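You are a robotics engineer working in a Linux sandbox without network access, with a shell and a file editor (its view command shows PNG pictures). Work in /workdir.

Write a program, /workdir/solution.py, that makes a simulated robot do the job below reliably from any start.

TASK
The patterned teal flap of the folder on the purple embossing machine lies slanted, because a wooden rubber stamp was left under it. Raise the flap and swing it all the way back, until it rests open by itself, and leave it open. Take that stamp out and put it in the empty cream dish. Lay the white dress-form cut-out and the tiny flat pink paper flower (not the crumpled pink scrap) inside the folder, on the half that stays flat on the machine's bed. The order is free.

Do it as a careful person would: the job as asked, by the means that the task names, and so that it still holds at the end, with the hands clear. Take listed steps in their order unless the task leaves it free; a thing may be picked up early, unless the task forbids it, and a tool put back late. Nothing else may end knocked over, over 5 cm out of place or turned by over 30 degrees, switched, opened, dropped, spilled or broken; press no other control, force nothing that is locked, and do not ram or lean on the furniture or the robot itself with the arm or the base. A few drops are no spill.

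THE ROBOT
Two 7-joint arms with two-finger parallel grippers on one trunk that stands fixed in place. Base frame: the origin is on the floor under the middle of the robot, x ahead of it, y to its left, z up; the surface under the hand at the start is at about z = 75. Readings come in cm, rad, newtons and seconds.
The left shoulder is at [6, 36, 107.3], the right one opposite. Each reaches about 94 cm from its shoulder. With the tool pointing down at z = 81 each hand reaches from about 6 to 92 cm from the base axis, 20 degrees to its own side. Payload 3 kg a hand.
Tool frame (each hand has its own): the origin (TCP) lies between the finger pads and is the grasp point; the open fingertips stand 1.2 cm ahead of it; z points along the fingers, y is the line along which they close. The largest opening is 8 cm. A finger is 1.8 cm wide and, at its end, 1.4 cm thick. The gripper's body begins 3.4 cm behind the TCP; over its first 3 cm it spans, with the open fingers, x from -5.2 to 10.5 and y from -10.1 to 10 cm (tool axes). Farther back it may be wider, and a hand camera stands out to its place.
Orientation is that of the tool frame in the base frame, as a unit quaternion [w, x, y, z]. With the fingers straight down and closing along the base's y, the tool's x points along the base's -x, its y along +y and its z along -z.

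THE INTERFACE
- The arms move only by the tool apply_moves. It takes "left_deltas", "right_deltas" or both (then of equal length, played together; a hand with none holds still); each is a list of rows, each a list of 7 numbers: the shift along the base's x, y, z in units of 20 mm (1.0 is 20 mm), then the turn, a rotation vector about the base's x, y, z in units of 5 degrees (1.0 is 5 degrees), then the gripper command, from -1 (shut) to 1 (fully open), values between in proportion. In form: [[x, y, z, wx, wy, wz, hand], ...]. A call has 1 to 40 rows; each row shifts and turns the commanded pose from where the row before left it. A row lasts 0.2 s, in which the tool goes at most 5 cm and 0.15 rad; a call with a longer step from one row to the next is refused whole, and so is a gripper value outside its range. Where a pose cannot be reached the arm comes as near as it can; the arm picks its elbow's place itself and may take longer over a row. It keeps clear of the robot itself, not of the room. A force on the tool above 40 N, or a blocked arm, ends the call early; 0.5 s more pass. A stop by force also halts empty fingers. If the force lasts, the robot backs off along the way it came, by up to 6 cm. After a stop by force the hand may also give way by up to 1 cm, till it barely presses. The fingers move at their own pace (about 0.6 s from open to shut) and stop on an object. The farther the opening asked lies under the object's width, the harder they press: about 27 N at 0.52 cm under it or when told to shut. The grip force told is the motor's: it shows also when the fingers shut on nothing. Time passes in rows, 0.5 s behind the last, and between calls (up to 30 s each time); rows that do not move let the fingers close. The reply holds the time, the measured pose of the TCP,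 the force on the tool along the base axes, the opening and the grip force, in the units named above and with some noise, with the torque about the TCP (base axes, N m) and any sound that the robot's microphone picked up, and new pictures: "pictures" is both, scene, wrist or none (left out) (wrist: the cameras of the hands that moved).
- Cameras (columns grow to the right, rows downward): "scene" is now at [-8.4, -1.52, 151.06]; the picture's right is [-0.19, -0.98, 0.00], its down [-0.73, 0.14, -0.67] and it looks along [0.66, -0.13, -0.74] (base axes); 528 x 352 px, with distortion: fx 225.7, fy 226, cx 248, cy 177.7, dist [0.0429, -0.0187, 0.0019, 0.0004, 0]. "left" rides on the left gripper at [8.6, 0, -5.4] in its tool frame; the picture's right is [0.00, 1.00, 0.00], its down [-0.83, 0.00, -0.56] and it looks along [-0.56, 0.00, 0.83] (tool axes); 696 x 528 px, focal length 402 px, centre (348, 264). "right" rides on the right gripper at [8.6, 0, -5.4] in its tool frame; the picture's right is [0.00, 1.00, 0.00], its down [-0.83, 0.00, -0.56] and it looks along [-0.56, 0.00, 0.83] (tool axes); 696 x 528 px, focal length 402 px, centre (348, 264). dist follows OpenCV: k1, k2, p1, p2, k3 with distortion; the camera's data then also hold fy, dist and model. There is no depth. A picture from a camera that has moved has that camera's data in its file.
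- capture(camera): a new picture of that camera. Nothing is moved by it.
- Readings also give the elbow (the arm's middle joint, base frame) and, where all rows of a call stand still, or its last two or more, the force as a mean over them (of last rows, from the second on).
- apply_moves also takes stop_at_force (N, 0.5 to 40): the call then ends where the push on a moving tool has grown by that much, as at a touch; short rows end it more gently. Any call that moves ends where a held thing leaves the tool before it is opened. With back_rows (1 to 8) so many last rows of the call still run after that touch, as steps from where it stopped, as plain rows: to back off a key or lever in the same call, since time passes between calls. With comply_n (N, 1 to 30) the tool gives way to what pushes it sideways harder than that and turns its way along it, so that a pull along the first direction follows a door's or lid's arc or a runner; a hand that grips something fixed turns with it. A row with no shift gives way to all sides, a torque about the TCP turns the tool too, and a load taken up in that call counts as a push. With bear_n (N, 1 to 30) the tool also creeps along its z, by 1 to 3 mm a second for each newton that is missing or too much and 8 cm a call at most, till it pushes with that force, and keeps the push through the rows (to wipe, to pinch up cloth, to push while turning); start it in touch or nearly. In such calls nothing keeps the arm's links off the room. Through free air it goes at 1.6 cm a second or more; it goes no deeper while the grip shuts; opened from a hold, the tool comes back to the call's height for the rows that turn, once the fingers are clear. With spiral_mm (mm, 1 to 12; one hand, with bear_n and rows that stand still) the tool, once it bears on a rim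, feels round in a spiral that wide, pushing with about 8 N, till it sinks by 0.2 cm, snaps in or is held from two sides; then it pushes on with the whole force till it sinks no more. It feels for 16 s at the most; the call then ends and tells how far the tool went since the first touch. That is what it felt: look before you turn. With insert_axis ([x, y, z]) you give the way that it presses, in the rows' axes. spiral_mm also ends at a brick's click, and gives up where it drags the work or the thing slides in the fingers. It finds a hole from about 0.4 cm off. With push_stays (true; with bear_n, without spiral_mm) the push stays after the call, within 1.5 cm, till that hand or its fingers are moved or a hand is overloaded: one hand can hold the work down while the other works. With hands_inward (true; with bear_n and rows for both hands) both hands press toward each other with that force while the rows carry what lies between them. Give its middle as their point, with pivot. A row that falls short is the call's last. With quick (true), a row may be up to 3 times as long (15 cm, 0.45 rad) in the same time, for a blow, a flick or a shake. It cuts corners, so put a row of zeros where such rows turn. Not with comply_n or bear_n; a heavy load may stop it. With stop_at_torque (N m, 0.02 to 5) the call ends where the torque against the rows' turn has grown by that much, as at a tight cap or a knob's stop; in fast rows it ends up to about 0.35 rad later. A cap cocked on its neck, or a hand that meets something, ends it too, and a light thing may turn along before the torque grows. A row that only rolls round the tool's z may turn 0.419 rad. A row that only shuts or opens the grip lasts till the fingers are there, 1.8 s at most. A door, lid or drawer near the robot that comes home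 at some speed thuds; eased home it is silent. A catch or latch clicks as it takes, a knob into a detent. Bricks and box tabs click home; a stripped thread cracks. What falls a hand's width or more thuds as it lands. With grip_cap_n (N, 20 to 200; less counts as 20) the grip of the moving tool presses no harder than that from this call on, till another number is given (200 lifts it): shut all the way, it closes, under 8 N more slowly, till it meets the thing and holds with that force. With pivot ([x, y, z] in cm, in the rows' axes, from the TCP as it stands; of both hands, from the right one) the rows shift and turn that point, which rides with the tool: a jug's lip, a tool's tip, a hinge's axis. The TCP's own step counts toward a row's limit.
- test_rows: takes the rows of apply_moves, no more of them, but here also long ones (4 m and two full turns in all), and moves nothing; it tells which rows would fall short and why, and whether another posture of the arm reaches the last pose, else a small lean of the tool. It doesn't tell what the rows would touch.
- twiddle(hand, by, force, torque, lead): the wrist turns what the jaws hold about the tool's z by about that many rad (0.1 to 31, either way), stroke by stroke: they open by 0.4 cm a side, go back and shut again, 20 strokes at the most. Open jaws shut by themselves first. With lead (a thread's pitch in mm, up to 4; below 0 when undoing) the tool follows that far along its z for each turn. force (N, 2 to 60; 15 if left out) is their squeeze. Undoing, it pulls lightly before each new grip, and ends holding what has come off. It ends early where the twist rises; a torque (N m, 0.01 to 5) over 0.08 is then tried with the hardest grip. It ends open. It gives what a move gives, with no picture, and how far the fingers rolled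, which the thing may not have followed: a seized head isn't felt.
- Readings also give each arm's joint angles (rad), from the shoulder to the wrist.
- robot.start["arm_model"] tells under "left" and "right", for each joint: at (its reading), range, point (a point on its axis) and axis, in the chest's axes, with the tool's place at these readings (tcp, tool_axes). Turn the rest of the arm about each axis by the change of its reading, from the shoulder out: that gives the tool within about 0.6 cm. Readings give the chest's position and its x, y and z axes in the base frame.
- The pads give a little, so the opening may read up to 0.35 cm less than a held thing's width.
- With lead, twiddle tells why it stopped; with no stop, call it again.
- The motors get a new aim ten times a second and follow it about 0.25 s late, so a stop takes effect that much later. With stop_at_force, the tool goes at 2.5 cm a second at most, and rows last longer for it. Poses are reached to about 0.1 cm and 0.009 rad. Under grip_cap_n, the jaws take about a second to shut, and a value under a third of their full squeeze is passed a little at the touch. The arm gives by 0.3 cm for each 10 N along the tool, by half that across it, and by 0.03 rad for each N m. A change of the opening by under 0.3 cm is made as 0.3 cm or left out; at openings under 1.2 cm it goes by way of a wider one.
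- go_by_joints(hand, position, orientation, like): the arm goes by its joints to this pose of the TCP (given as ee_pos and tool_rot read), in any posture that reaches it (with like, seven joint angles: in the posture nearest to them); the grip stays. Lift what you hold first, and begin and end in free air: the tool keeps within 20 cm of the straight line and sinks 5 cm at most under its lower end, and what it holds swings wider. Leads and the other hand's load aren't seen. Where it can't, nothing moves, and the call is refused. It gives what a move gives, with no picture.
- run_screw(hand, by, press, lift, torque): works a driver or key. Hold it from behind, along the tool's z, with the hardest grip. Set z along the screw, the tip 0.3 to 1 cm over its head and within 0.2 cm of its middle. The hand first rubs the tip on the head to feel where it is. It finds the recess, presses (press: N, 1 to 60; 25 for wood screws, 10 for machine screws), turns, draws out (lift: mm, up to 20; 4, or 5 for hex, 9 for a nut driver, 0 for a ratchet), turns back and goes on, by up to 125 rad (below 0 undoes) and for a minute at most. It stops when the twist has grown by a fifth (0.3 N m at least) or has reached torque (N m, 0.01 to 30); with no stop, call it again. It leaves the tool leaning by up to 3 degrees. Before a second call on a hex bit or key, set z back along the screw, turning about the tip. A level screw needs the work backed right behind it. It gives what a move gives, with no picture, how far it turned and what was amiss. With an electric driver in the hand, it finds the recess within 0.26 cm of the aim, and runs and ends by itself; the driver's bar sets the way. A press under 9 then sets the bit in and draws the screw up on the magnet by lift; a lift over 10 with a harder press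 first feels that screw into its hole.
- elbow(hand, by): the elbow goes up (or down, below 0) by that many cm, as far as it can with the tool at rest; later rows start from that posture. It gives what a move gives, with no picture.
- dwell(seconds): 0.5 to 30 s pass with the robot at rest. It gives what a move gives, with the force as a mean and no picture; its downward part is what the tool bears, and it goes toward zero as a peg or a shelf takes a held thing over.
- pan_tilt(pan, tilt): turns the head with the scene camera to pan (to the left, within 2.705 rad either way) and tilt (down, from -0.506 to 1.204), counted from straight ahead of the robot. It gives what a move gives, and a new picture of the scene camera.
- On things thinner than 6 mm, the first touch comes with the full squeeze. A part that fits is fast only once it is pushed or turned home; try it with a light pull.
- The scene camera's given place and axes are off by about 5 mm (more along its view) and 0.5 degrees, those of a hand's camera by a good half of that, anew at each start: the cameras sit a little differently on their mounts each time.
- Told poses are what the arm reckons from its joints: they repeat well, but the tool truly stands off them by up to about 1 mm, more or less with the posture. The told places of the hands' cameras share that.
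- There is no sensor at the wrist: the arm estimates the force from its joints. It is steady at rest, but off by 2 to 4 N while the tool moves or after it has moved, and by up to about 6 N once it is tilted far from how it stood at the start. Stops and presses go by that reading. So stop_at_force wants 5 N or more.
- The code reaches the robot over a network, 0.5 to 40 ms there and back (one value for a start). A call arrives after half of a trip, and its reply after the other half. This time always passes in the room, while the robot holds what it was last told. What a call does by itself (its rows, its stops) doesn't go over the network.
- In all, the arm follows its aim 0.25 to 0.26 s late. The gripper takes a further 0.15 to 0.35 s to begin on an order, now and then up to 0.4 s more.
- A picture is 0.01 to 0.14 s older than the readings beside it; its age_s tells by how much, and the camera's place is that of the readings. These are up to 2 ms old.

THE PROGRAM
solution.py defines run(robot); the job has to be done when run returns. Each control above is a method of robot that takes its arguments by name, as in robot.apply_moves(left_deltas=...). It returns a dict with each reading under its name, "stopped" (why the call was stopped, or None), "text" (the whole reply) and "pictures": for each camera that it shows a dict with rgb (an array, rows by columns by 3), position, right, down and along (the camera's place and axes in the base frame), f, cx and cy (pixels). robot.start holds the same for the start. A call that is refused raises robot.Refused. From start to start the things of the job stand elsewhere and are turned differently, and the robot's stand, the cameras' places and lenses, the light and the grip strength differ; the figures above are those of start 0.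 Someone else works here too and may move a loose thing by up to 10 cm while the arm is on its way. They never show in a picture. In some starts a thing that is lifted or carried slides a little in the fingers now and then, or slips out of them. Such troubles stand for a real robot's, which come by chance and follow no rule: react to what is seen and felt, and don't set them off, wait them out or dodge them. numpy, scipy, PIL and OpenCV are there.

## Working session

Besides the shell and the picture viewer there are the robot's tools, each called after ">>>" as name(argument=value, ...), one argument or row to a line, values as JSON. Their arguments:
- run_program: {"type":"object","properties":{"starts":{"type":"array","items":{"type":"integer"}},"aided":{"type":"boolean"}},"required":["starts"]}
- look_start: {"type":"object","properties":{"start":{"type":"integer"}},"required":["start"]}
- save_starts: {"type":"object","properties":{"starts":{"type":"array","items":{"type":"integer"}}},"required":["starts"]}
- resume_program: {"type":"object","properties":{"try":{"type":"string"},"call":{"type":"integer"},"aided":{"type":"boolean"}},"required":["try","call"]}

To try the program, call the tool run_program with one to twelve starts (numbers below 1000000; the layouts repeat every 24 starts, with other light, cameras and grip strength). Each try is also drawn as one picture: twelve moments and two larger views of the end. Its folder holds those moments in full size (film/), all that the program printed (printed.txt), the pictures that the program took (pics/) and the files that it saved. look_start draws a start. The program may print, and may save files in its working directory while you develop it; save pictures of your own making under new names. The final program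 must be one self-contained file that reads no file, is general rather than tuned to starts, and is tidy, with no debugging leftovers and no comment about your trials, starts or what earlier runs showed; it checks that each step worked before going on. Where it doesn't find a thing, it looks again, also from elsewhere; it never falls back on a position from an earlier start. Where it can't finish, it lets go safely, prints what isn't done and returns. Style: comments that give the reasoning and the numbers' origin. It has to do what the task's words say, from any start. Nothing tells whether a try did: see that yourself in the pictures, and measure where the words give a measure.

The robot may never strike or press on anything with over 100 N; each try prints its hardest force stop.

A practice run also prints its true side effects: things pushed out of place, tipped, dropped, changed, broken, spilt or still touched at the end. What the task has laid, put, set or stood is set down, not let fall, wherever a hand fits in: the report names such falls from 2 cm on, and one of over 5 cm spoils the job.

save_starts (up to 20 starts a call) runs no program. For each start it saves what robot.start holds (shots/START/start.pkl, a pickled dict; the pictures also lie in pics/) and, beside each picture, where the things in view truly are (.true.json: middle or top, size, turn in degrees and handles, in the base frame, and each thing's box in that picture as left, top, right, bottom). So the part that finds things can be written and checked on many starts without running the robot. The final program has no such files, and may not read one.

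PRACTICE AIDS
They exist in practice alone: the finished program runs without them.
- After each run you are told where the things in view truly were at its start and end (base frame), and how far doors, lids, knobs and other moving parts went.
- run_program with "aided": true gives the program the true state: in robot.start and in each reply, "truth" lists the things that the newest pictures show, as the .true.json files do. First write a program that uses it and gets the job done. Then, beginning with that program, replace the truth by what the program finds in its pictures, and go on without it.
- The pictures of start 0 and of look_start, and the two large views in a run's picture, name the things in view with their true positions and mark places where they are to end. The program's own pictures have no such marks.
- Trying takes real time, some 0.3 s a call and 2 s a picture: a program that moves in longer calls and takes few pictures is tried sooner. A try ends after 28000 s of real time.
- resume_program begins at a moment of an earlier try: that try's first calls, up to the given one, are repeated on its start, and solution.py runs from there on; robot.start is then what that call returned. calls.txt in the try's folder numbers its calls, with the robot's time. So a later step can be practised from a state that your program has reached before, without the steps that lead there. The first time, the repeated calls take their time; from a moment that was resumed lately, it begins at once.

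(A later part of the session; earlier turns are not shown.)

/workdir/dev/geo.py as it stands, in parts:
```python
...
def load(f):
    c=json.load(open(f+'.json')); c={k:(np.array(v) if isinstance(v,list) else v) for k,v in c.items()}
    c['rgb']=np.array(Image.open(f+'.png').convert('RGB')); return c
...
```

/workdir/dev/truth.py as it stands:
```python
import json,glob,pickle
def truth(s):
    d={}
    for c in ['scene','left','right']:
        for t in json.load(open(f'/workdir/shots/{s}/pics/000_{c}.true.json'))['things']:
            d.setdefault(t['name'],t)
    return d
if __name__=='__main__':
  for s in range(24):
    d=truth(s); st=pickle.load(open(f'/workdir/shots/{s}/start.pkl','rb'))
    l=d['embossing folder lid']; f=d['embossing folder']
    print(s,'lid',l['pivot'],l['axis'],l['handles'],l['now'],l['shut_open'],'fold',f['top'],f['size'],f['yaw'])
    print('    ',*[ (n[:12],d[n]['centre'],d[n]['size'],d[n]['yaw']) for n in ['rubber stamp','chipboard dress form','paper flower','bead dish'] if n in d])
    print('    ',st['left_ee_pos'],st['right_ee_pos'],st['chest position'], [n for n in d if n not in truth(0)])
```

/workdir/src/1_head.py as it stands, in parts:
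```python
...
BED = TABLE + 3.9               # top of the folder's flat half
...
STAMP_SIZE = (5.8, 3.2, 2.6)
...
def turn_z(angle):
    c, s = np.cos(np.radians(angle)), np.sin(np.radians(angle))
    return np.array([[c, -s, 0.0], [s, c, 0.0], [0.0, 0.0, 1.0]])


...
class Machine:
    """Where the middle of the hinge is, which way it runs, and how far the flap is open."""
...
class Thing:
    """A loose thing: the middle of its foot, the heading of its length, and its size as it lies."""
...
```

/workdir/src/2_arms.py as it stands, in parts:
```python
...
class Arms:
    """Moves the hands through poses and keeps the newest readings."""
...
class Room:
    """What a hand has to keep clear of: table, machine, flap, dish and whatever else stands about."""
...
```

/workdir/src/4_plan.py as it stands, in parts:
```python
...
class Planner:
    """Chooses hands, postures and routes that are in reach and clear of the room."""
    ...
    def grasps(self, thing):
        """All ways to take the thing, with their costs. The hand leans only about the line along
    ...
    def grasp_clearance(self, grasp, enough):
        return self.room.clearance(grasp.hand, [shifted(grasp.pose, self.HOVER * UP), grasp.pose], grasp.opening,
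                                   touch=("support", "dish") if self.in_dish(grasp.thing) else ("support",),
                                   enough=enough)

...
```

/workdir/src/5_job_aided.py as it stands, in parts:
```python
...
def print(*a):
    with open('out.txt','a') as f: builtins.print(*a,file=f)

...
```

>>> run_program(
  starts=[26,28,29,30,33,34,35,36,39,40,42,43],
  aided=true,
)

```text
start 26: the program ran to its end; ended at 160 s after 122 calls; force stops 0; side effects: none; picture: runs/009_start26/film.png
truly, at the start (base frame, cm): embossing folder lid middle [76.1, -2.2, 81.4], turned to 20.5 degrees (shut 0.0, open 150.0); rubber stamp middle [75.9, -5.5, 80.2], turned -90.0 degrees; dish top [63.4, 14.8, 75.7], turned -167.0 degrees; chipboard dress form middle [51.8, -5.0, 75.2], turned -90.0 degrees; embossing folder top [75.9, -2.5, 78.9], turned -90.0 degrees; paper flower middle [51.0, 3.0, 75.3], turned -90.0 degrees; punch lever middle [61.8, -22.5, 80.6], turned to -0.0 degrees (shut 0.0, open 20.0); embosser crank middle [88.5, -15.2, 87.7], turned to -0.0 degrees (shut 0.0, open 360.0); circle punch middle [58.5, -24.5, 77.5], turned -90.0 degrees; crumpled paper scrap middle [75.4, -18.8, 76.0]; card strip middle [55.5, -13.5, 75.0], turned -86.0 degrees; embosser bed middle [76.1, -2.5, 78.5], slid to -0.0 (shut 0.0, open 22.8); rinse glass middle [85.0, -23.0, 79.3], turned -90.0 degrees; cream rosette middle [68.6, -37.7, 76.7]; blush rosette middle [72.2, -41.0, 78.6]; card kit pack middle [61.2, -37.9, 75.6], turned -110.0 degrees
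truly, at the end (base frame, cm): embossing folder lid middle [76.1, 9.9, 82.4], turned to 150.0 degrees (shut 0.0, open 150.0); rubber stamp middle [63.4, 14.7, 77.4], turned -88.0 degrees; dish top [63.4, 14.8, 75.7], turned -167.0 degrees; chipboard dress form middle [74.3, -5.3, 79.0], turned -90.0 degrees; embossing folder top [75.9, -2.5, 78.9], turned -90.0 degrees; paper flower middle [72.1, -0.2, 79.1], turned -89.0 degrees; punch lever middle [61.8, -22.5, 80.6], turned to -0.0 degrees (shut 0.0, open 20.0); punch ram middle [61.5, -22.5, 78.6], slid to -0.0 (shut 0.0, open 1.6); bead tub middle [53.0, 14.0, 77.8], turned -90.0 degrees; paper pad middle [56.4, -40.4, 75.2], turned -110.0 degrees; circle punch middle [58.5, -24.5, 77.5], turned -90.0 degrees; card kit pack middle [61.2, -37.9, 75.6], turned -110.0 degrees; card blank middle [35.0, -45.0, 75.0], turned -90.0 degrees; card strip middle [55.5, -13.5, 75.0], turned -86.0 degrees; bead dish middle [63.4, 14.8, 76.6], turned -167.0 degrees; cream rosette middle [68.6, -37.7, 76.7]
truly, parts that move: embossing folder lid turns from 0 (shut) to 150 (open) degrees: 20.5 at the start, 20.5 to 150 on the way, 150 at the end; punch lever turns from 0 (shut) to 20 (open) degrees: -0 at the start, -0 to -0 on the way, -0 at the end; embosser crank turns from 0 (shut) to 360 (open) degrees: -0 at the start, -0 to 0.4 on the way, 0.4 at the end; embosser bed slides from 0 (shut) to 228 (open) mm: -0 at the start, -0 to 0.1 on the way, 0.1 at the end; embosser roller turns from 0 (shut) to 360 (open) degrees: -0 at the start, -0 to 0.2 on the way, 0.2 at the end; punch ram slides from 0 (shut) to 16 (open) mm: -0 at the start, -0 to -0 on the way, -0 at the end

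start 28: the program crashed; ended at 44 s after 28 calls; force stops 0; side effects: none; picture: runs/009_start28/film.png
truly, at the start (base frame, cm): embossing folder lid middle [81.1, 2.8, 81.4], turned to 20.5 degrees (shut 0.0, open 150.0); rubber stamp middle [80.9, -0.5, 80.2], turned -90.0 degrees; dish top [71.0, 19.7, 75.7], turned -161.0 degrees; chipboard dress form middle [56.8, 0.0, 75.2], turned -90.0 degrees; embossing folder top [80.9, 2.5, 78.9], turned -90.0 degrees; paper flower middle [56.0, 8.0, 75.3], turned -90.0 degrees; punch lever middle [66.8, -17.5, 80.6], turned to -0.0 degrees (shut 0.0, open 20.0); circle punch middle [63.5, -19.5, 77.5], turned -90.0 degrees; card kit pack middle [66.2, -32.9, 75.6], turned -110.0 degrees; cream rosette middle [73.6, -32.7, 76.7]; paper pad middle [61.4, -35.4, 75.2], turned -110.0 degrees; blush rosette middle [77.2, -36.0, 78.6]; card strip middle [60.5, -8.5, 75.0], turned -86.0 degrees; powder jar lid middle [77.8, -37.0, 77.6], turned -90.0 degrees; pearl paint cap middle [81.3, -42.8, 83.2], turned -30.0 degrees; pearl paint cap middle [83.2, -40.8, 83.2], turned 10.0 degrees
truly, at the end (base frame, cm): embossing folder lid middle [81.1, 10.3, 85.6], turned to 100.5 degrees (shut 0.0, open 150.0); rubber stamp middle [85.9, -1.1, 80.2], turned -37.0 degrees; dish top [71.0, 19.7, 75.7], turned -161.0 degrees; chipboard dress form middle [56.8, 0.0, 75.2], turned -90.0 degrees; embossing folder top [80.9, 2.5, 78.9], turned -90.0 degrees; paper flower middle [56.0, 8.0, 75.3], turned -90.0 degrees; embosser bed middle [81.1, 2.5, 78.5], slid to 0.0 (shut 0.0, open 22.8); bead dish middle [71.0, 19.7, 76.6], turned -161.0 degrees; bead tub middle [58.0, 19.0, 77.8], turned -90.0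 degrees; card strip middle [60.5, -8.5, 75.0], turned -86.0 degrees; punch lever middle [66.8, -17.5, 80.6], turned to -0.0 degrees (shut 0.0, open 20.0); punch ram middle [66.5, -17.5, 78.6], slid to -0.0 (shut 0.0, open 1.6); embosser roller middle [93.5, 2.5, 80.9], turned to 0.0 degrees (shut 0.0, open 360.0); embosser crank middle [93.5, -10.2, 87.7], turned to 0.0 degrees (shut 0.0, open 360.0); card blank middle [40.0, -40.0, 75.0], turned -90.0 degrees; crumpled paper scrap middle [80.4, -13.8, 76.0]
truly, parts that move: embossing folder lid turns from 0 (shut) to 150 (open) degrees: 20.5 at the start, 19.3 to 100.5 on the way, 100.5 at the end; punch lever turns from 0 (shut) to 20 (open) degrees: -0 at the start, -0 to -0 on the way, -0 at the end; embosser bed slides from 0 (shut) to 228 (open) mm: -0 at the start, -0 to -0 on the way, 0 at the end; punch ram slides from 0 (shut) to 16 (open) mm: -0 at the start, -0 to -0 on the way, -0 at the end; embosser roller turns from 0 (shut) to 360 (open) degrees: -0 at the start, -0 to -0 on the way, 0 at the end; embosser crank turns from 0 (shut) to 360 (open) degrees: -0 at the start, -0 to -0 on the way, 0 at the end
Traceback (most recent call last):
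  File "solution.py", line 599, in run
    j.fetch('stamp'); j.survey('stamp_done')
    ~~~~~~~^^^^^^^^^
  File "solution.py", line 568, in fetch
    g=s.plan.fetch(th,taken); hand=g.hand
                                   ^^^^^^
AttributeError: 'NoneType' object has no attribute 'hand'

start 29: the program ran to its end; ended at 158 s after 122 calls; force stops 0; side effects: none; picture: runs/009_start29/film.png
truly, at the start (base frame, cm): embossing folder lid middle [81.1, -7.2, 81.4], turned to 20.5 degrees (shut 0.0, open 150.0); rubber stamp middle [80.9, -10.5, 80.2], turned -90.0 degrees; dish top [66.6, 8.8, 75.7], turned -178.0 degrees; chipboard dress form middle [56.8, -10.0, 75.2], turned -90.0 degrees; embossing folder top [80.9, -7.5, 78.9], turned -90.0 degrees; paper flower middle [56.0, -2.0, 75.3], turned -90.0 degrees; punch lever middle [66.8, -27.5, 80.6], turned to -0.0 degrees (shut 0.0, open 20.0); circle punch middle [63.5, -29.5, 77.5], turned -90.0 degrees; card kit pack middle [66.2, -42.9, 75.6], turned -109.0 degrees; paper pad middle [61.4, -45.4, 75.2], turned -109.0 degrees; card strip middle [60.5, -18.5, 75.0], turned -86.0 degrees; cream rosette middle [73.6, -42.7, 76.7]; blush rosette middle [77.2, -46.0, 78.6]; powder jar lid middle [77.8, -47.0, 77.6], turned -90.0 degrees; card blank middle [40.0, -50.0, 75.0], turned -90.0 degrees; pearl paint cap middle [81.3, -52.8, 83.2], turned -30.0 degrees
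truly, at the end (base frame, cm): embossing folder lid middle [81.1, 4.9, 82.4], turned to 150.0 degrees (shut 0.0, open 150.0); rubber stamp middle [66.6, 8.7, 77.4], turned -91.0 degrees; dish top [66.6, 8.8, 75.7], turned -178.0 degrees; chipboard dress form middle [79.4, -10.2, 79.0], turned -90.0 degrees; embossing folder top [80.9, -7.5, 78.9], turned -90.0 degrees; paper flower middle [77.1, -5.2, 79.1], turned -90.0 degrees; punch lever middle [66.8, -27.5, 80.6], turned to -0.0 degrees (shut 0.0, open 20.0); punch ram middle [66.5, -27.5, 78.6], slid to -0.0 (shut 0.0, open 1.6); circle punch middle [63.5, -29.5, 77.5], turned -90.0 degrees; card strip middle [60.5, -18.5, 75.0], turned -86.0 degrees; card blank middle [40.0, -50.0, 75.0], turned -90.0 degrees; bead tub middle [58.0, 9.0, 77.8], turned -90.0 degrees; paper pad middle [61.4, -45.4, 75.2], turned -109.0 degrees; card kit pack middle [66.2, -42.9, 75.6], turned -109.0 degrees; bead dish middle [66.6, 8.8, 76.6], turned -178.0 degrees; cream rosette middle [73.6, -42.7, 76.7]
truly, parts that move: embossing folder lid turns from 0 (shut) to 150 (open) degrees: 20.5 at the start, 20.5 to 150 on the way, 150 at the end; punch lever turns from 0 (shut) to 20 (open) degrees: -0 at the start, -0 to -0 on the way, -0 at the end; embosser bed slides from 0 (shut) to 228 (open) mm: -0 at the start, -0 to -0 on the way, 0 at the end; embosser roller turns from 0 (shut) to 360 (open) degrees: -0 at the start, -0 to -0 on the way, 0 at the end; embosser crank turns from 0 (shut) to 360 (open) degrees: -0 at the start, -0 to -0 on the way, 0 at the end; punch ram slides from 0 (shut) to 16 (open) mm: -0 at the start, -0 to -0 on the way, -0 at the end

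start 30: the program ran to its end; ended at 181 s after 127 calls; force stops 0; side effects: none; picture: runs/009_start30/film.png
truly, at the start (base frame, cm): embossing folder lid middle [76.1, 2.8, 81.4], turned to 20.5 degrees (shut 0.0, open 150.0); rubber stamp middle [75.9, -0.5, 80.2], turned -90.0 degrees; dish top [68.5, 20.2, 75.7], turned 69.0 degrees; chipboard dress form middle [51.8, 0.0, 75.2], turned -90.0 degrees; embossing folder top [75.9, 2.5, 78.9], turned -90.0 degrees; punch lever middle [61.8, -17.5, 80.6], turned to -0.0 degrees (shut 0.0, open 20.0); embosser crank middle [88.5, -10.2, 87.7], turned to -0.0 degrees (shut 0.0, open 360.0); circle punch middle [58.5, -19.5, 77.5], turned -90.0 degrees; bead tub middle [53.0, 19.0, 77.8], turned -90.0 degrees; crumpled paper scrap middle [75.4, -13.8, 76.0]; bead dish middle [68.5, 20.2, 76.6], turned 69.0 degrees; cream rosette middle [68.6, -32.7, 76.7]; blush rosette middle [72.2, -36.0, 78.6]; rinse glass middle [85.0, -18.0, 79.3], turned -90.0 degrees; pearl paint cap middle [78.2, -40.8, 83.2], turned 10.0 degrees; card kit pack middle [61.2, -32.9, 75.6], turned -110.0 degrees
truly, at the end (base frame, cm): embossing folder lid middle [76.1, 14.9, 82.4], turned to 150.0 degrees (shut 0.0, open 150.0); rubber stamp middle [68.4, 20.0, 77.4], turned -121.0 degrees; dish top [68.5, 20.2, 75.7], turned 69.0 degrees; chipboard dress form middle [74.2, -0.2, 79.0], turned -90.0 degrees; embossing folder top [75.9, 2.5, 78.9], turned -90.0 degrees; paper flower middle [72.2, 4.7, 79.1], turned -89.0 degrees; bead tub middle [53.0, 19.0, 77.8], turned -90.0 degrees; punch lever middle [61.8, -17.5, 80.6], turned to -0.0 degrees (shut 0.0, open 20.0); paper pad middle [56.4, -35.4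, 75.2], turned -110.0 degrees; punch ram middle [61.5, -17.5, 78.6], slid to -0.0 (shut 0.0, open 1.6); card kit pack middle [61.2, -32.9, 75.6], turned -110.0 degrees; card blank middle [35.0, -40.0, 75.0], turned -90.0 degrees; circle punch middle [58.5, -19.5, 77.5], turned -90.0 degrees; cream rosette middle [68.6, -32.7, 76.7]; blush rosette middle [72.2, -36.0, 78.6]; bead dish middle [68.5, 20.2, 76.6], turned 69.0 degrees
truly, parts that move: embossing folder lid turns from 0 (shut) to 150 (open) degrees: 20.5 at the start, 20.5 to 150 on the way, 150 at the end; punch lever turns from 0 (shut) to 20 (open) degrees: -0 at the start, -0 to -0 on the way, -0 at the end; embosser crank turns from 0 (shut) to 360 (open) degrees: -0 at the start, -0 to -0 on the way, 0 at the end; embosser bed slides from 0 (shut) to 228 (open) mm: -0 at the start, -0 to -0 on the way, 0 at the end; punch ram slides from 0 (shut) to 16 (open) mm: -0 at the start, -0 to -0 on the way, -0 at the end; embosser roller turns from 0 (shut) to 360 (open) degrees: -0 at the start, -0 to -0 on the way, 0 at the end

start 33: the program ran to its end; ended at 169 s after 122 calls; force stops 0; side effects: none; picture: runs/009_start33/film.png
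truly, at the start (base frame, cm): embossing folder lid middle [81.1, -2.2, 81.4], turned to 20.5 degrees (shut 0.0, open 150.0); rubber stamp middle [80.9, -5.5, 80.2], turned -90.0 degrees; dish top [70.2, 15.0, 75.7], turned 6.0 degrees; chipboard dress form middle [56.8, -5.0, 75.2], turned -90.0 degrees; embossing folder top [80.9, -2.5, 78.9], turned -90.0 degrees; paper flower middle [56.0, 3.0, 75.3], turned -90.0 degrees; punch lever middle [66.8, -22.5, 80.6], turned to -0.0 degrees (shut 0.0, open 20.0); circle punch middle [63.5, -24.5, 77.5], turned -90.0 degrees; bead tub middle [58.0, 14.0, 77.8], turned -90.0 degrees; card strip middle [60.5, -13.5, 75.0], turned -86.0 degrees; card kit pack middle [66.2, -37.9, 75.6], turned -110.0 degrees; cream rosette middle [73.6, -37.7, 76.7]; crumpled paper scrap middle [80.4, -18.8, 76.0]; paper pad middle [61.4, -40.4, 75.2], turned -110.0 degrees; blush rosette middle [77.2, -41.0, 78.6]; bead dish middle [70.2, 15.0, 76.6], turned 6.0 degrees
truly, at the end (base frame, cm): embossing folder lid middle [81.1, 9.9, 82.4], turned to 150.0 degrees (shut 0.0, open 150.0); rubber stamp middle [70.2, 14.9, 77.4], turned -122.0 degrees; dish top [70.2, 15.0, 75.7], turned 6.0 degrees; chipboard dress form middle [79.3, -5.1, 79.0], turned -90.0 degrees; embossing folder top [80.9, -2.5, 78.9], turned -90.0 degrees; paper flower middle [77.0, -0.2, 79.1], turned -89.0 degrees; punch lever middle [66.8, -22.5, 80.6], turned to -0.0 degrees (shut 0.0, open 20.0); card blank middle [40.0, -45.0, 75.0], turned -90.0 degrees; bead tub middle [58.0, 14.0, 77.8], turned -90.0 degrees; punch ram middle [66.5, -22.5, 78.6], slid to -0.0 (shut 0.0, open 1.6); paper pad middle [61.4, -40.4, 75.2], turned -110.0 degrees; circle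 punch middle [63.5, -24.5, 77.5], turned -90.0 degrees; card kit pack middle [66.2, -37.9, 75.6], turned -110.0 degrees; card strip middle [60.5, -13.5, 75.0], turned -86.0 degrees; cream rosette middle [73.6, -37.7, 76.7]; bead dish middle [70.2, 15.0, 76.6], turned 6.0 degrees
truly, parts that move: embossing folder lid turns from 0 (shut) to 150 (open) degrees: 20.5 at the start, 20.5 to 150 on the way, 150 at the end; punch lever turns from 0 (shut) to 20 (open) degrees: -0 at the start, -0 to -0 on the way, -0 at the end; embosser crank turns from 0 (shut) to 360 (open) degrees: -0 at the start, -0 to -0 on the way, 0 at the end; embosser bed slides from 0 (shut) to 228 (open) mm: -0 at the start, -0 to -0 on the way, 0 at the end; embosser roller turns from 0 (shut) to 360 (open) degrees: -0 at the start, -0 to -0 on the way, 0 at the end; punch ram slides from 0 (shut) to 16 (open) mm: -0 at the start, -0 to -0 on the way, -0 at the end

start 34: the program ran to its end; ended at 246 s after 175 calls; force stops 0; side effects: none; picture: runs/009_start34/film.png
truly, at the start (base frame, cm): embossing folder lid middle [76.1, 2.8, 81.4], turned to 20.5 degrees (shut 0.0, open 150.0); rubber stamp middle [75.9, -0.5, 80.2], turned -90.0 degrees; dish top [68.3, 19.9, 75.7], turned 82.0 degrees; chipboard dress form middle [51.8, 0.0, 75.2], turned -90.0 degrees; embossing folder top [75.9, 2.5, 78.9], turned -90.0 degrees; paper flower middle [51.0, 8.0, 75.3], turned -90.0 degrees; punch lever middle [61.8, -17.5, 80.6], turned to -0.0 degrees (shut 0.0, open 20.0); bead tub middle [53.0, 19.0, 77.8], turned -90.0 degrees; circle punch middle [58.5, -19.5, 77.5], turned -90.0 degrees; blush rosette middle [72.2, -36.0, 78.6]; cream rosette middle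 [68.6, -32.7, 76.7]; pearl paint cap middle [78.2, -40.8, 83.2], turned 10.0 degrees; card kit pack middle [61.2, -32.9, 75.6], turned -110.0 degrees; pearl paint cap middle [76.3, -42.8, 83.2], turned -30.0 degrees; embosser crank middle [88.5, -10.2, 87.7], turned to -0.0 degrees (shut 0.0, open 360.0); powder jar lid middle [72.8, -37.0, 77.6], turned -90.0 degrees
truly, at the end (base frame, cm): embossing folder lid middle [76.1, 14.9, 82.4], turned to 150.0 degrees (shut 0.0, open 150.0); rubber stamp middle [68.2, 19.9, 77.4], turned -125.0 degrees; dish top [68.3, 19.9, 75.7], turned 82.0 degrees; chipboard dress form middle [74.4, -0.2, 79.0], turned -90.0 degrees; embossing folder top [75.9, 2.5, 78.9], turned -90.0 degrees; paper flower middle [72.1, 4.8, 79.1], turned -89.0 degrees; bead tub middle [53.0, 19.0, 77.8], turned -90.0 degrees; punch lever middle [61.8, -17.5, 80.6], turned to -0.0 degrees (shut 0.0, open 20.0); paper pad middle [56.4, -35.4, 75.2], turned -110.0 degrees; punch ram middle [61.5, -17.5, 78.6], slid to -0.0 (shut 0.0, open 1.6); card kit pack middle [61.2, -32.9, 75.6], turned -110.0 degrees; card blank middle [35.0, -40.0, 75.0], turned -90.0 degrees; circle punch middle [58.5, -19.5, 77.5], turned -90.0 degrees; cream rosette middle [68.6, -32.7, 76.7]; bead dish middle [68.3, 19.9, 76.6], turned 82.0 degrees; blush rosette middle [72.2, -36.0, 78.6]
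truly, parts that move: embossing folder lid turns from 0 (shut) to 150 (open) degrees: 20.5 at the start, 20.5 to 150 on the way, 150 at the end; punch lever turns from 0 (shut) to 20 (open) degrees: -0 at the start, -0 to -0 on the way, -0 at the end; embosser crank turns from 0 (shut) to 360 (open) degrees: -0 at the start, -0 to -0 on the way, 0 at the end; embosser bed slides from 0 (shut) to 228 (open) mm: -0 at the start, -0 to -0 on the way, 0 at the end; punch ram slides from 0 (shut) to 16 (open) mm: -0 at the start, -0 to -0 on the way, -0 at the end; embosser roller turns from 0 (shut) to 360 (open) degrees: -0 at the start, -0 to -0 on the way, 0 at the end

start 35: the program ran to its end; ended at 173 s after 122 calls; force stops 0; side effects: none; picture: runs/009_start35/film.png
truly, at the start (base frame, cm): embossing folder lid middle [81.1, -2.2, 81.4], turned to 20.5 degrees (shut 0.0, open 150.0); rubber stamp middle [80.9, -5.5, 80.2], turned -90.0 degrees; dish top [69.7, 15.5, 75.7], turned 123.0 degrees; chipboard dress form middle [56.8, -5.0, 75.2], turned -90.0 degrees; embossing folder top [80.9, -2.5, 78.9], turned -90.0 degrees; paper flower middle [56.0, 3.0, 75.3], turned -90.0 degrees; bead tub middle [58.0, 14.0, 77.8], turned -90.0 degrees; punch lever middle [66.8, -22.5, 80.6], turned to -0.0 degrees (shut 0.0, open 20.0); bead dish middle [69.7, 15.5, 76.6], turned 123.0 degrees; circle punch middle [63.5, -24.5, 77.5], turned -90.0 degrees; card strip middle [60.5, -13.5, 75.0], turned -86.0 degrees; paper pad middle [61.4, -40.4, 75.2], turned -110.0 degrees; card blank middle [40.0, -45.0, 75.0], turned -90.0 degrees; card kit pack middle [66.2, -37.9, 75.6], turned -110.0 degrees; cream rosette middle [73.6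, -37.7, 76.7]
truly, at the end (base frame, cm): embossing folder lid middle [81.1, 9.9, 82.4], turned to 150.0 degrees (shut 0.0, open 150.0); rubber stamp middle [69.8, 15.4, 77.4], turned -16.0 degrees; dish top [69.7, 15.5, 75.7], turned 123.0 degrees; chipboard dress form middle [79.3, -5.3, 79.0], turned -90.0 degrees; embossing folder top [80.9, -2.5, 78.9], turned -90.0 degrees; paper flower middle [77.1, -0.2, 79.1], turned -89.0 degrees; punch lever middle [66.8, -22.5, 80.6], turned to -0.0 degrees (shut 0.0, open 20.0); card blank middle [40.0, -45.0, 75.0], turned -90.0 degrees; bead tub middle [58.0, 14.0, 77.8], turned -90.0 degrees; punch ram middle [66.5, -22.5, 78.6], slid to -0.0 (shut 0.0, open 1.6); paper pad middle [61.4, -40.4, 75.2], turned -110.0 degrees; circle punch middle [63.5, -24.5, 77.5], turned -90.0 degrees; card kit pack middle [66.2, -37.9, 75.6], turned -110.0 degrees; card strip middle [60.5, -13.5, 75.0], turned -86.0 degrees; bead dish middle [69.7, 15.5, 76.6], turned 123.0 degrees; cream rosette middle [73.6, -37.7, 76.7]
truly, parts that move: embossing folder lid turns from 0 (shut) to 150 (open) degrees: 20.5 at the start, 20.5 to 150 on the way, 150 at the end; punch lever turns from 0 (shut) to 20 (open) degrees: -0 at the start, -0 to -0 on the way, -0 at the end; embosser bed slides from 0 (shut) to 228 (open) mm: -0 at the start, -0 to -0 on the way, 0 at the end; embosser crank turns from 0 (shut) to 360 (open) degrees: -0 at the start, -0 to -0 on the way, 0 at the end; embosser roller turns from 0 (shut) to 360 (open) degrees: -0 at the start, -0 to -0 on the way, 0 at the end; punch ram slides from 0 (shut) to 16 (open) mm: -0 at the start, -0 to -0 on the way, -0 at the end

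start 36: the program ran to its end; ended at 159 s after 122 calls; force stops 0; side effects: none; picture: runs/009_start36/film.png
truly, at the start (base frame, cm): embossing folder lid middle [76.1, -2.2, 81.4], turned to 20.5 degrees (shut 0.0, open 150.0); rubber stamp middle [75.9, -5.5, 80.2], turned -90.0 degrees; dish top [66.3, 15.1, 75.7], turned -125.0 degrees; chipboard dress form middle [51.8, -5.0, 75.2], turned -90.0 degrees; embossing folder top [75.9, -2.5, 78.9], turned -90.0 degrees; paper flower middle [51.0, 3.0, 75.3], turned -90.0 degrees; punch lever middle [61.8, -22.5, 80.6], turned to -0.0 degrees (shut 0.0, open 20.0); bead tub middle [53.0, 14.0, 77.8], turned -90.0 degrees; bead dish middle [66.3, 15.1, 76.6], turned -125.0 degrees; card strip middle [55.5, -13.5, 75.0], turned -86.0 degrees; circle punch middle [58.5, -24.5, 77.5], turned -90.0 degrees; crumpled paper scrap middle [75.4, -18.8, 76.0]; embosser bed middle [76.1, -2.5, 78.5], slid to -0.0 (shut 0.0, open 22.8); card kit pack middle [61.2, -37.9, 75.6], turned -109.0 degrees; embosser crank middle [88.5, -15.2, 87.7], turned to -0.0 degrees (shut 0.0, open 360.0); paper pad middle [56.4, -40.4, 75.2], turned -109.0 degrees
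truly, at the end (base frame, cm): embossing folder lid middle [76.1, 9.9, 82.4], turned to 150.0 degrees (shut 0.0, open 150.0); rubber stamp middle [66.3, 14.9, 77.4], turned -120.0 degrees; dish top [66.3, 15.1, 75.7], turned -125.0 degrees; chipboard dress form middle [74.4, -5.2, 79.0], turned -90.0 degrees; embossing folder top [75.9, -2.5, 78.9], turned -90.0 degrees; paper flower middle [72.1, -0.2, 79.1], turned -89.0 degrees; punch lever middle [61.8, -22.5, 80.6], turned to -0.0 degrees (shut 0.0, open 20.0); punch ram middle [61.5, -22.5, 78.6], slid to -0.0 (shut 0.0, open 1.6); bead tub middle [53.0, 14.0, 77.8], turned -90.0 degrees; circle punch middle [58.5, -24.5, 77.5], turned -90.0 degrees; paper pad middle [56.4, -40.4, 75.2], turned -109.0 degrees; card kit pack middle [61.2, -37.9, 75.6], turned -109.0 degrees; card blank middle [35.0, -45.0, 75.0], turned -90.0 degrees; card strip middle [55.5, -13.5, 75.0], turned -86.0 degrees; cream rosette middle [68.6, -37.7, 76.7]; bead dish middle [66.3, 15.1, 76.6], turned -125.0 degrees
truly, parts that move: embossing folder lid turns from 0 (shut) to 150 (open) degrees: 20.5 at the start, 20.5 to 150 on the way, 150 at the end; punch lever turns from 0 (shut) to 20 (open) degrees: -0 at the start, -0 to -0 on the way, -0 at the end; embosser bed slides from 0 (shut) to 228 (open) mm: -0 at the start, -0 to -0 on the way, 0 at the end; embosser crank turns from 0 (shut) to 360 (open) degrees: -0 at the start, -0 to 0.1 on the way, 0.1 at the end; embosser roller turns from 0 (shut) to 360 (open) degrees: -0 at the start, -0 to 0.1 on the way, 0.1 at the end; punch ram slides from 0 (shut) to 16 (open) mm: -0 at the start, -0 to -0 on the way, -0 at the end

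start 39: the program ran to its end; ended at 160 s after 122 calls; force stops 0; side effects: none; picture: runs/009_start39/film.png
truly, at the start (base frame, cm): embossing folder lid middle [76.1, -2.2, 81.4], turned to 20.5 degrees (shut 0.0, open 150.0); rubber stamp middle [75.9, -5.5, 80.2], turned -90.0 degrees; dish top [66.5, 15.8, 75.7], turned 176.0 degrees; chipboard dress form middle [51.8, -5.0, 75.2], turned -90.0 degrees; embossing folder top [75.9, -2.5, 78.9], turned -90.0 degrees; punch lever middle [61.8, -22.5, 80.6], turned to -0.0 degrees (shut 0.0, open 20.0); circle punch middle [58.5, -24.5, 77.5], turned -90.0 degrees; bead dish middle [66.5, 15.8, 76.6], turned 176.0 degrees; bead tub middle [53.0, 14.0, 77.8], turned -90.0 degrees; embosser crank middle [88.5, -15.2, 87.7], turned to -0.0 degrees (shut 0.0, open 360.0); cream rosette middle [68.6, -37.7, 76.7]; blush rosette middle [72.2, -41.0, 78.6]; card kit pack middle [61.2, -37.9, 75.6], turned -110.0 degrees; crumpled paper scrap middle [75.4, -18.8, 76.0]; card strip middle [55.5, -13.5, 75.0], turned -86.0 degrees; pearl paint cap middle [78.2, -45.8, 83.2], turned 10.0 degrees
truly, at the end (base frame, cm): embossing folder lid middle [76.1, 9.9, 82.4], turned to 150.0 degrees (shut 0.0, open 150.0); rubber stamp middle [66.4, 15.6, 77.4], turned -106.0 degrees; dish top [66.5, 15.8, 75.7], turned 176.0 degrees; chipboard dress form middle [74.4, -5.2, 79.0], turned -90.0 degrees; embossing folder top [75.9, -2.5, 78.9], turned -90.0 degrees; paper flower middle [72.1, -0.2, 79.1], turned -89.0 degrees; punch lever middle [61.8, -22.5, 80.6], turned to -0.0 degrees (shut 0.0, open 20.0); punch ram middle [61.5, -22.5, 78.6], slid to -0.0 (shut 0.0, open 1.6); bead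 tub middle [53.0, 14.0, 77.8], turned -90.0 degrees; circle punch middle [58.5, -24.5, 77.5], turned -90.0 degrees; paper pad middle [56.4, -40.4, 75.2], turned -110.0 degrees; card kit pack middle [61.2, -37.9, 75.6], turned -110.0 degrees; card blank middle [35.0, -45.0, 75.0], turned -90.0 degrees; card strip middle [55.5, -13.5, 75.0], turned -86.0 degrees; cream rosette middle [68.6, -37.7, 76.7]; bead dish middle [66.5, 15.8, 76.6], turned 176.0 degrees
truly, parts that move: embossing folder lid turns from 0 (shut) to 150 (open) degrees: 20.5 at the start, 20.5 to 150 on the way, 150 at the end; punch lever turns from 0 (shut) to 20 (open) degrees: -0 at the start, -0 to -0 on the way, -0 at the end; embosser crank turns from 0 (shut) to 360 (open) degrees: -0 at the start, -0 to -0 on the way, 0 at the end; embosser bed slides from 0 (shut) to 228 (open) mm: -0 at the start, -0 to -0 on the way, 0 at the end; embosser roller turns from 0 (shut) to 360 (open) degrees: -0 at the start, -0 to -0 on the way, 0 at the end; punch ram slides from 0 (shut) to 16 (open) mm: -0 at the start, -0 to -0 on the way, -0 at the end

start 40: the program ran to its end; ended at 168 s after 122 calls; force stops 0; side effects: none; picture: runs/009_start40/film.png
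truly, at the start (base frame, cm): embossing folder lid middle [86.1, -7.2, 81.4], turned to 20.5 degrees (shut 0.0, open 150.0); rubber stamp middle [85.9, -10.5, 80.2], turned -90.0 degrees; dish top [73.3, 9.7, 75.7], turned 179.0 degrees; chipboard dress form middle [61.8, -10.0, 75.2], turned -90.0 degrees; embossing folder top [85.9, -7.5, 78.9], turned -90.0 degrees; paper flower middle [61.0, -2.0, 75.3], turned -90.0 degrees; punch lever middle [71.8, -27.5, 80.6], turned to -0.0 degrees (shut 0.0, open 20.0); circle punch middle [68.5, -29.5, 77.5], turned -90.0 degrees; card strip middle [65.5, -18.5, 75.0], turned -86.0 degrees; card kit pack middle [71.2, -42.9, 75.6], turned -110.0 degrees; bead tub middle [63.0, 9.0, 77.8], turned -90.0 degrees; paper pad middle [66.4, -45.4, 75.2], turned -110.0 degrees; cream rosette middle [78.6, -42.7, 76.7]; crumpled paper scrap middle [85.4, -23.8, 76.0]; bead dish middle [73.3, 9.7, 76.6], turned 179.0 degrees; blush rosette middle [82.2, -46.0, 78.6]
truly, at the end (base frame, cm): embossing folder lid middle [86.1, 4.9, 82.4], turned to 150.0 degrees (shut 0.0, open 150.0); rubber stamp middle [73.3, 9.6, 77.4], turned -123.0 degrees; dish top [73.3, 9.7, 75.7], turned 179.0 degrees; chipboard dress form middle [84.3, -10.1, 79.0], turned -90.0 degrees; embossing folder top [85.9, -7.5, 78.9], turned -90.0 degrees; paper flower middle [82.2, -5.1, 79.1], turned -90.0 degrees; punch lever middle [71.8, -27.5, 80.6], turned to -0.0 degrees (shut 0.0, open 20.0); card blank middle [45.0, -50.0, 75.0], turned -90.0 degrees; punch ram middle [71.5, -27.5, 78.6], slid to -0.0 (shut 0.0, open 1.6); card strip middle [65.5, -18.5, 75.0], turned -86.0 degrees; circle punch middle [68.5, -29.5, 77.5], turned -90.0 degrees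; bead tub middle [63.0, 9.0, 77.8], turned -90.0 degrees; paper pad middle [66.4, -45.4, 75.2], turned -110.0 degrees; card kit pack middle [71.2, -42.9, 75.6], turned -110.0 degrees; bead dish middle [73.3, 9.7, 76.6], turned 179.0 degrees; cream rosette middle [78.6, -42.7, 76.7]
truly, parts that move: embossing folder lid turns from 0 (shut) to 150 (open) degrees: 20.5 at the start, 20.5 to 150 on the way, 150 at the end; punch lever turns from 0 (shut) to 20 (open) degrees: -0 at the start, -0 to -0 on the way, -0 at the end; embosser bed slides from 0 (shut) to 228 (open) mm: -0 at the start, -0 to -0 on the way, -0 at the end; embosser roller turns from 0 (shut) to 360 (open) degrees: -0 at the start, -0 to -0 on the way, -0 at the end; embosser crank turns from 0 (shut) to 360 (open) degrees: -0 at the start, -0 to -0 on the way, -0 at the end; punch ram slides from 0 (shut) to 16 (open) mm: -0 at the start, -0 to -0 on the way, -0 at the end

start 42: the program ran to its end; ended at 172 s after 122 calls; force stops 0; side effects: none; picture: runs/009_start42/film.png
truly, at the start (base frame, cm): embossing folder lid middle [86.1, -7.2, 81.4], turned to 20.5 degrees (shut 0.0, open 150.0); rubber stamp middle [85.9, -10.5, 80.2], turned -90.0 degrees; dish top [73.5, 8.9, 75.7], turned -88.0 degrees; chipboard dress form middle [61.8, -10.0, 75.2], turned -90.0 degrees; embossing folder top [85.9, -7.5, 78.9], turned -90.0 degrees; paper flower middle [61.0, -2.0, 75.3], turned -90.0 degrees; bead tub middle [63.0, 9.0, 77.8], turned -90.0 degrees; punch lever middle [71.8, -27.5, 80.6], turned to -0.0 degrees (shut 0.0, open 20.0); card strip middle [65.5, -18.5, 75.0], turned -86.0 degrees; bead dish middle [73.5, 8.9, 76.6], turned -88.0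 degrees; circle punch middle [68.5, -29.5, 77.5], turned -90.0 degrees
truly, at the end (base frame, cm): embossing folder lid middle [86.1, 4.9, 82.4], turned to 150.0 degrees (shut 0.0, open 150.0); rubber stamp middle [73.4, 8.8, 77.4], turned -118.0 degrees; dish top [73.5, 8.8, 75.7], turned -88.0 degrees; chipboard dress form middle [84.2, -10.2, 79.0], turned -90.0 degrees; embossing folder top [85.9, -7.5, 78.9], turned -90.0 degrees; paper flower middle [82.1, -5.1, 79.1], turned -89.0 degrees; punch lever middle [71.8, -27.5, 80.6], turned to -0.0 degrees (shut 0.0, open 20.0); card blank middle [45.0, -50.0, 75.0], turned -90.0 degrees; punch ram middle [71.5, -27.5, 78.6], slid to -0.0 (shut 0.0, open 1.6); card strip middle [65.5, -18.5, 75.0], turned -86.0 degrees; circle punch middle [68.5, -29.5, 77.5], turned -90.0 degrees; bead tub middle [63.0, 9.0, 77.8], turned -90.0 degrees; paper pad middle [66.4, -45.4, 75.2], turned -110.0 degrees; card kit pack middle [71.2, -42.9, 75.6], turned -110.0 degrees; bead dish middle [73.5, 8.8, 76.6], turned -88.0 degrees; cream rosette middle [78.6, -42.7, 76.7]
truly, parts that move: embossing folder lid turns from 0 (shut) to 150 (open) degrees: 20.5 at the start, 19.6 to 150 on the way, 150 at the end; punch lever turns from 0 (shut) to 20 (open) degrees: -0 at the start, -0 to -0 on the way, -0 at the end; embosser bed slides from 0 (shut) to 228 (open) mm: -0 at the start, -0 to -0 on the way, -0 at the end; embosser roller turns from 0 (shut) to 360 (open) degrees: -0 at the start, -0 to -0 on the way, -0 at the end; embosser crank turns from 0 (shut) to 360 (open) degrees: -0 at the start, -0 to 0.1 on the way, -0 at the end; punch ram slides from 0 (shut) to 16 (open) mm: -0 at the start, -0 to -0 on the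 way, -0 at the end

start 43: the program ran to its end; ended at 153 s after 122 calls; force stops 0; side effects: none; picture: runs/009_start43/film.png
truly, at the start (base frame, cm): embossing folder lid middle [81.1, -7.2, 81.4], turned to 20.5 degrees (shut 0.0, open 150.0); rubber stamp middle [80.9, -10.5, 80.2], turned -90.0 degrees; dish top [64.4, -2.0, 75.7], turned -20.0 degrees; chipboard dress form middle [56.8, -10.0, 75.2], turned -90.0 degrees; embossing folder top [80.9, -7.5, 78.9], turned -90.0 degrees; paper flower middle [56.0, -2.0, 75.3], turned -90.0 degrees; bead tub middle [58.0, 9.0, 77.8], turned -90.0 degrees; punch lever middle [66.8, -27.5, 80.6], turned to -0.0 degrees (shut 0.0, open 20.0); card strip middle [60.5, -18.5, 75.0], turned -86.0 degrees; bead dish middle [64.4, -2.0, 76.6], turned -20.0 degrees; circle punch middle [63.5, -29.5, 77.5], turned -90.0 degrees; paper pad middle [61.4, -45.4, 75.2], turned -110.0 degrees; card blank middle [40.0, -50.0, 75.0], turned -90.0 degrees
truly, at the end (base frame, cm): embossing folder lid middle [81.1, 4.9, 82.4], turned to 150.0 degrees (shut 0.0, open 150.0); rubber stamp middle [64.4, -2.0, 77.5], turned -91.0 degrees; dish top [64.4, -2.0, 75.7], turned -19.0 degrees; chipboard dress form middle [79.4, -10.1, 79.0], turned -90.0 degrees; embossing folder top [80.9, -7.5, 78.9], turned -90.0 degrees; paper flower middle [77.0, -5.2, 79.1], turned -59.0 degrees; punch lever middle [66.8, -27.5, 80.6], turned to -0.0 degrees (shut 0.0, open 20.0); punch ram middle [66.5, -27.5, 78.6], slid to -0.0 (shut 0.0, open 1.6); circle punch middle [63.5, -29.5, 77.5], turned -90.0 degrees; card strip middle [60.5, -18.5, 75.0], turned -86.0 degrees; card blank middle [40.0, -50.0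, 75.0], turned -90.0 degrees; bead tub middle [58.0, 9.0, 77.8], turned -90.0 degrees; paper pad middle [61.4, -45.4, 75.2], turned -110.0 degrees; card kit pack middle [66.2, -42.9, 75.6], turned -110.0 degrees; cream rosette middle [73.6, -42.7, 76.7]; blush rosette middle [77.2, -46.0, 78.6]
truly, parts that move: embossing folder lid turns from 0 (shut) to 150 (open) degrees: 20.5 at the start, 20.5 to 150 on the way, 150 at the end; punch lever turns from 0 (shut) to 20 (open) degrees: -0 at the start, -0 to -0 on the way, -0 at the end; embosser bed slides from 0 (shut) to 228 (open) mm: -0 at the start, -0 to -0 on the way, 0 at the end; embosser roller turns from 0 (shut) to 360 (open) degrees: -0 at the start, -0 to -0 on the way, 0 at the end; embosser crank turns from 0 (shut) to 360 (open) degrees: -0 at the start, -0 to -0 on the way, 0 at the end; punch ram slides from 0 (shut) to 16 (open) mm: -0 at the start, -0 to -0 on the way, -0 at the end
```

```bash
cd /workdir; grep -h "closed" runs/009*/out.txt | cut -c1-120 | awk '{print $3,$4,$8,$9,$10}' | tr '\n' ';'; echo; grep -h "touch" runs/009*/out.txt | awk '{printf "%.2f ",$3}'; echo; grep -v "  moved\|by as much as was asked" runs/009_start34/out.txt | cut -c1-230; grep "moved" runs/009_start34/out.txt | cut -c1-130 | sed -n 1,30p; for s in 28 30 42; do echo $s; grep "moved" runs/009_start$s/out.txt | cut -c1-130 | head -4; done
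```

```text
5.81 42.5 None  ;2.49 21.2 None  ;1.77 17.0 None  ;5.84 22.9 None  ;2.54 18.6 None  ;1.76 18.9 None  ;5.82 22.8 None  ;2.48 18.3 None  ;1.77 18.8 None  ;5.8 41.9 None  ;2.52 20.3 None  ;1.76 20.6 None  ;5.82 23.7 None  ;2.48 18.9 None  ;0.0 1.5 None  ;2.52 18.8 None  ;1.76 19.5 None  ;5.81 29.9 None  ;2.48 17.2 None  ;1.75 17.2 None  ;5.82 32.4 None  ;2.54 17.2 None  ;1.76 18.7 None  ;5.82 28.8 None  ;2.55 17.3 None  ;1.77 17.2 None  ;5.85 28.7 None  ;2.52 17.3 None  ;1.77 16.9 None  ;5.78 31.8 None  ;2.5 17.1 None  ;1.75 18.8 None  ;5.82 21.5 None  ;2.5 21.5 None  ;1.79 21.0 None  ;
0.06 0.03 0.10 0.11 0.01 0.02 0.03 0.04 0.01 0.03 0.04 0.03 0.00 -0.02 0.05 0.06 0.05 0.06 0.02 0.02 0.03 0.03 0.03 0.02 
8 swing right [71.6  -2.23 83.24 -2.92 39.72 -8.68] [ 71.6   11.62  90.84   2.34 -11.4  -22.16]
32 flap 99.6
47 grasp stamp left [75.8  -0.67 81.58  0.    8.   -5.  ]
54 closed 5.82 23.7 [-0.6, -0.2, -0.3] None
55 lifted 5.82
60 over 5.77 [ 68.21  19.95  79.53 -30.    -2.5   -4.33]
68 laid {'name': 'rubber stamp', 'centre': [68.2, 19.9, 77.4], 'size': [5.8, 3.2, 2.6], 'yaw': -125.0, 'tilt': 3, 'foot_top_z': [76.0, 78.8]}
74 swing left [71.6  11.12 90.93  0.67 -9.54 -8.04] [ 71.6   19.58  85.05   2.53 -34.76  -8.52]
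88 flap 150.0
103 grasp form right [52.3  0.  76.2  0.   0.   0. ]
109 touch 0.009999999999990905 [ 0.04  0.01  0.12  0.34  0.11 -0.11] [-1.2, -0.2, -0.2]
110 closed 2.48 18.9 [-0.7, 0.3, 0.7] None
112   move right stopped in row 4 (right hand): the held thing left the tool; the commanded pose is now the measured one off [-0.05 -0.02 -1.19 -0.23  0.    0.23] F [-1.0, 0.2, -0.2]
112 lifted 0.99
115 over 0.0 [74.8 -0.2 80.1  0.   0.   0. ]
135 grasp form right [52.1  0.  76.2  0.   0.   0. ]
142 touch 0.030000000000001137 [-0.07  0.03  0.11 -0.11  0.    0.  ] [-1.5, 0.2, -0.4]
144 closed 0.0 1.5 [-1.4, -0.2, -1.2] None
146 lifted 0.0
148 over 0.0 [74.8 -0.2 80.1  0.   0.   0. ]
169 grasp form right [44.9  2.4 76.2  0.   0.   0. ]
175 touch 0.03999999999999204 [ 0.02 -0.02  0.12 -0.11  0.    0.  ] [-0.2, -0.5, -1.9]
177 closed 2.52 18.8 [-0.2, -0.4, -1.9] None
179 lifted 2.52
182 over 2.52 [74.8 -0.2 80.1  0.   0.   0. ]
190 laid {'name': 'chipboard dress form', 'centre': [74.4, -0.2, 79.0], 'size': [2.9, 8.4, 0.3], 'yaw': -90.0, 'tilt': 0, 'foot_top_z': [78.9, 79.2]}
212 grasp flower right [51.   8.  76.2 60.   0.   0. ]
218 touch 0.030000000000001137 [-0.01 -0.07  0.11  0.    0.06 -0.1 ] [-1.0, 0.1, -0.7]
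220 closed 1.76 19.5 [-0.8, 0.1, -0.5] None
222 lifted 1.76
225 over 1.76 [72.1  4.8 80.1 60.   0.   0. ]
232 laid {'name': 'paper flower', 'centre': [72.1, 4.8, 79.1], 'size': [2.0, 1.9, 0.5], 'yaw': -89.0, 'tilt': 0, 'foot_top_z': [78.9, 79.4]}
   moved pearl paint cap [78.2, -40.8, 83.2] -> [76.3, -42.8, 83.2] -30.0 0 None t 0.0
   moved embossing folder lid [76.1, 2.8, 81.4] -> [76.1, 10.2, 85.6] None None 99.6 t 32.5
   moved rubber stamp [75.9, -0.5, 80.2] -> [75.9, -0.5, 81.7] -90.0 1 None t 54.7
   moved rubber stamp [75.9, -0.5, 81.7] -> [68.2, 19.8, 81.4] -120.0 4 None t 59.8
   moved rubber stamp [68.2, 19.8, 81.4] -> [68.2, 19.8, 78.0] -120.0 4 None t 62.8
   moved rubber stamp [68.2, 19.8, 78.0] -> [68.2, 19.9, 77.4] -125.0 3 None t 67.8
   moved embossing folder lid [76.1, 10.2, 85.6] -> [76.1, 14.9, 82.4] None None 150.0 t 88.3
   moved chipboard dress form [51.6, 0.0, 75.2] -> [44.4, 2.4, 75.2] -90.0 0 None t 141.5
   moved chipboard dress form [44.4, 2.4, 75.2] -> [44.5, 2.4, 80.2] -90.0 1 None t 178.8
   moved chipboard dress form [44.5, 2.4, 80.2] -> [74.4, -0.1, 80.2] -90.0 1 None t 182.5
   moved chipboard dress form [74.4, -0.1, 80.2] -> [74.4, -0.2, 79.0] -90.0 1 None t 184.5
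   moved paper flower [51.0, 8.0, 75.3] -> [51.0, 8.0, 80.3] -90.0 1 None t 222.1
   moved paper flower [51.0, 8.0, 80.3] -> [72.1, 4.8, 80.3] -90.0 0 None t 224.9
   moved paper flower [72.1, 4.8, 80.3] -> [72.1, 4.8, 79.1] -89.0 1 None t 226.6
28
   moved pearl paint cap [81.3, -42.8, 83.2] -> [83.2, -40.8, 83.2] 10.0 0 None t 0.0
   moved rubber stamp [80.9, -0.5, 80.2] -> [85.9, -1.1, 80.2] -37.0 0 None t 17.5
   moved embossing folder lid [81.1, 2.8, 81.3] -> [81.1, 10.3, 85.6] None None 100.5 t 33.6
30
   moved embossing folder lid [76.1, 2.8, 81.4] -> [76.1, 10.2, 85.6] None None 99.9 t 33.1
   moved rubber stamp [75.9, -0.5, 80.2] -> [75.9, -0.5, 81.6] -89.0 1 None t 55.1
   moved rubber stamp [75.9, -0.5, 81.6] -> [68.5, 20.1, 81.3] -120.0 9 None t 60.3
   moved rubber stamp [68.5, 20.1, 81.3] -> [68.5, 20.1, 77.9] -120.0 9 None t 63.4
42
   moved rubber stamp [85.9, -10.5, 80.2] -> [88.1, -11.2, 80.2] -66.0 1 None t 11.6
   moved embossing folder lid [86.1, -7.2, 81.3] -> [86.1, 0.2, 85.6] None None 99.4 t 27.9
   moved rubber stamp [88.1, -11.2, 80.2] -> [88.9, -11.3, 80.2] -57.0 0 None t 27.9
   moved rubber stamp [88.9, -11.3, 80.2] -> [88.9, -11.3, 83.3] -56.0 0 None t 46.8
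```

```bash
cd /workdir; cat > dev/stampstudy.py <<'E'
import sys,pickle,time,numpy as np
sys.path.insert(0,'/workdir/dev')
from truth import truth
src=''.join(open('/workdir/src/'+f).read() for f in ['1_head.py','2_arms.py','4_plan.py'])
exec(src)
np.set_printoptions(precision=1,suppress=True)
class R: pass
rng=np.random.default_rng(int(sys.argv[1]))
for k in range(int(sys.argv[2])):
    s=rng.integers(24)
    r=R(); r.start=pickle.load(open(f'/workdir/shots/{s}/start.pkl','rb')); d=truth(s)
    if 'bead dish' not in d: continue
    arms=Arms(r); room=Room(arms); P=Planner(arms,room)
    x,y,_=d['embossing folder lid']['pivot']
    room.dish=np.array(d['bead dish']['centre'][:2]); room.posts=np.array([[x-23.1,y+9.9,2.8,80.6]])
    while 1:
        a,b,yaw=rng.uniform(-5,5.5),rng.uniform(-11.5,-3),rng.uniform(0,180)
        c=np.array([[i*2.9,j*1.6,0] for i in(-1,1) for j in(-1,1)])@turn_z(yaw).T+[a,b,0]
        if c[:,0].max()<8.2 and c[:,1].max()<-.6: break
    th=Thing('stamp',np.array([x+a,y+b,BED]),yaw,STAMP_SIZE); res=[]
    for flap in (100,150):
        room.machine=Machine(x,y,0,flap); best=(-9,None)
        for cost,g in P.grasps(th):
            gap=P.grasp_clearance(g,max(best[0],0))
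            if gap>best[0]: best=(gap,g)
            if gap>1.2: break
        res.append('%5.1f'%best[0])
    print(s,x,y,'%5.1f %5.1f %4.0f'%(a,b,yaw),*res,flush=True)
E
(python3 dev/stampstudy.py 1 60 > /tmp/s1.txt &  python3 dev/stampstudy.py 2 60 > /tmp/s2.txt; wait); cat /tmp/s1.txt /tmp/s2.txt | awk '{n++; if($7>=.5)a++; if($8>=.5)b++; if($7<.5&&$8<.5)print} END{print n,a,b}'
```

```text
6 76.1 9.1   2.6  -6.9   50  -0.1   0.3
12 76.1 4.1   3.6  -5.7  142  -0.5  -0.5
6 76.1 9.1   3.8  -9.1   39  -0.3  -0.3
19 81.1 -0.9   4.3  -5.9   44  -1.3  -1.3
3 86.1 -5.9   3.1  -4.8  137  -0.9  -0.9
3 86.1 -5.9   5.1  -8.1   53  -9.0  -9.0
9 81.1 4.1   3.9  -6.4  145  -0.3  -0.3
13 76.1 -0.9   4.4  -4.9   57  -0.3  -0.3
12 76.1 4.1   4.7  -7.5  125  -0.9  -0.9
18 86.1 -0.9   3.0  -8.0   35   0.1   0.1
12 76.1 4.1   5.1  -9.6  124  -0.4  -0.4
13 76.1 -0.9   3.2 -11.4   53   0.1   0.1
1 76.1 4.1   4.5  -4.1  143  -0.5  -0.5
13 76.1 -0.9   4.5  -5.8   37  -0.9  -0.9
2 76.1 4.1   2.3  -3.9   43  -0.1   0.2
18 86.1 -0.9   3.3  -5.3  163  -9.0  -9.0
101 52 85
```

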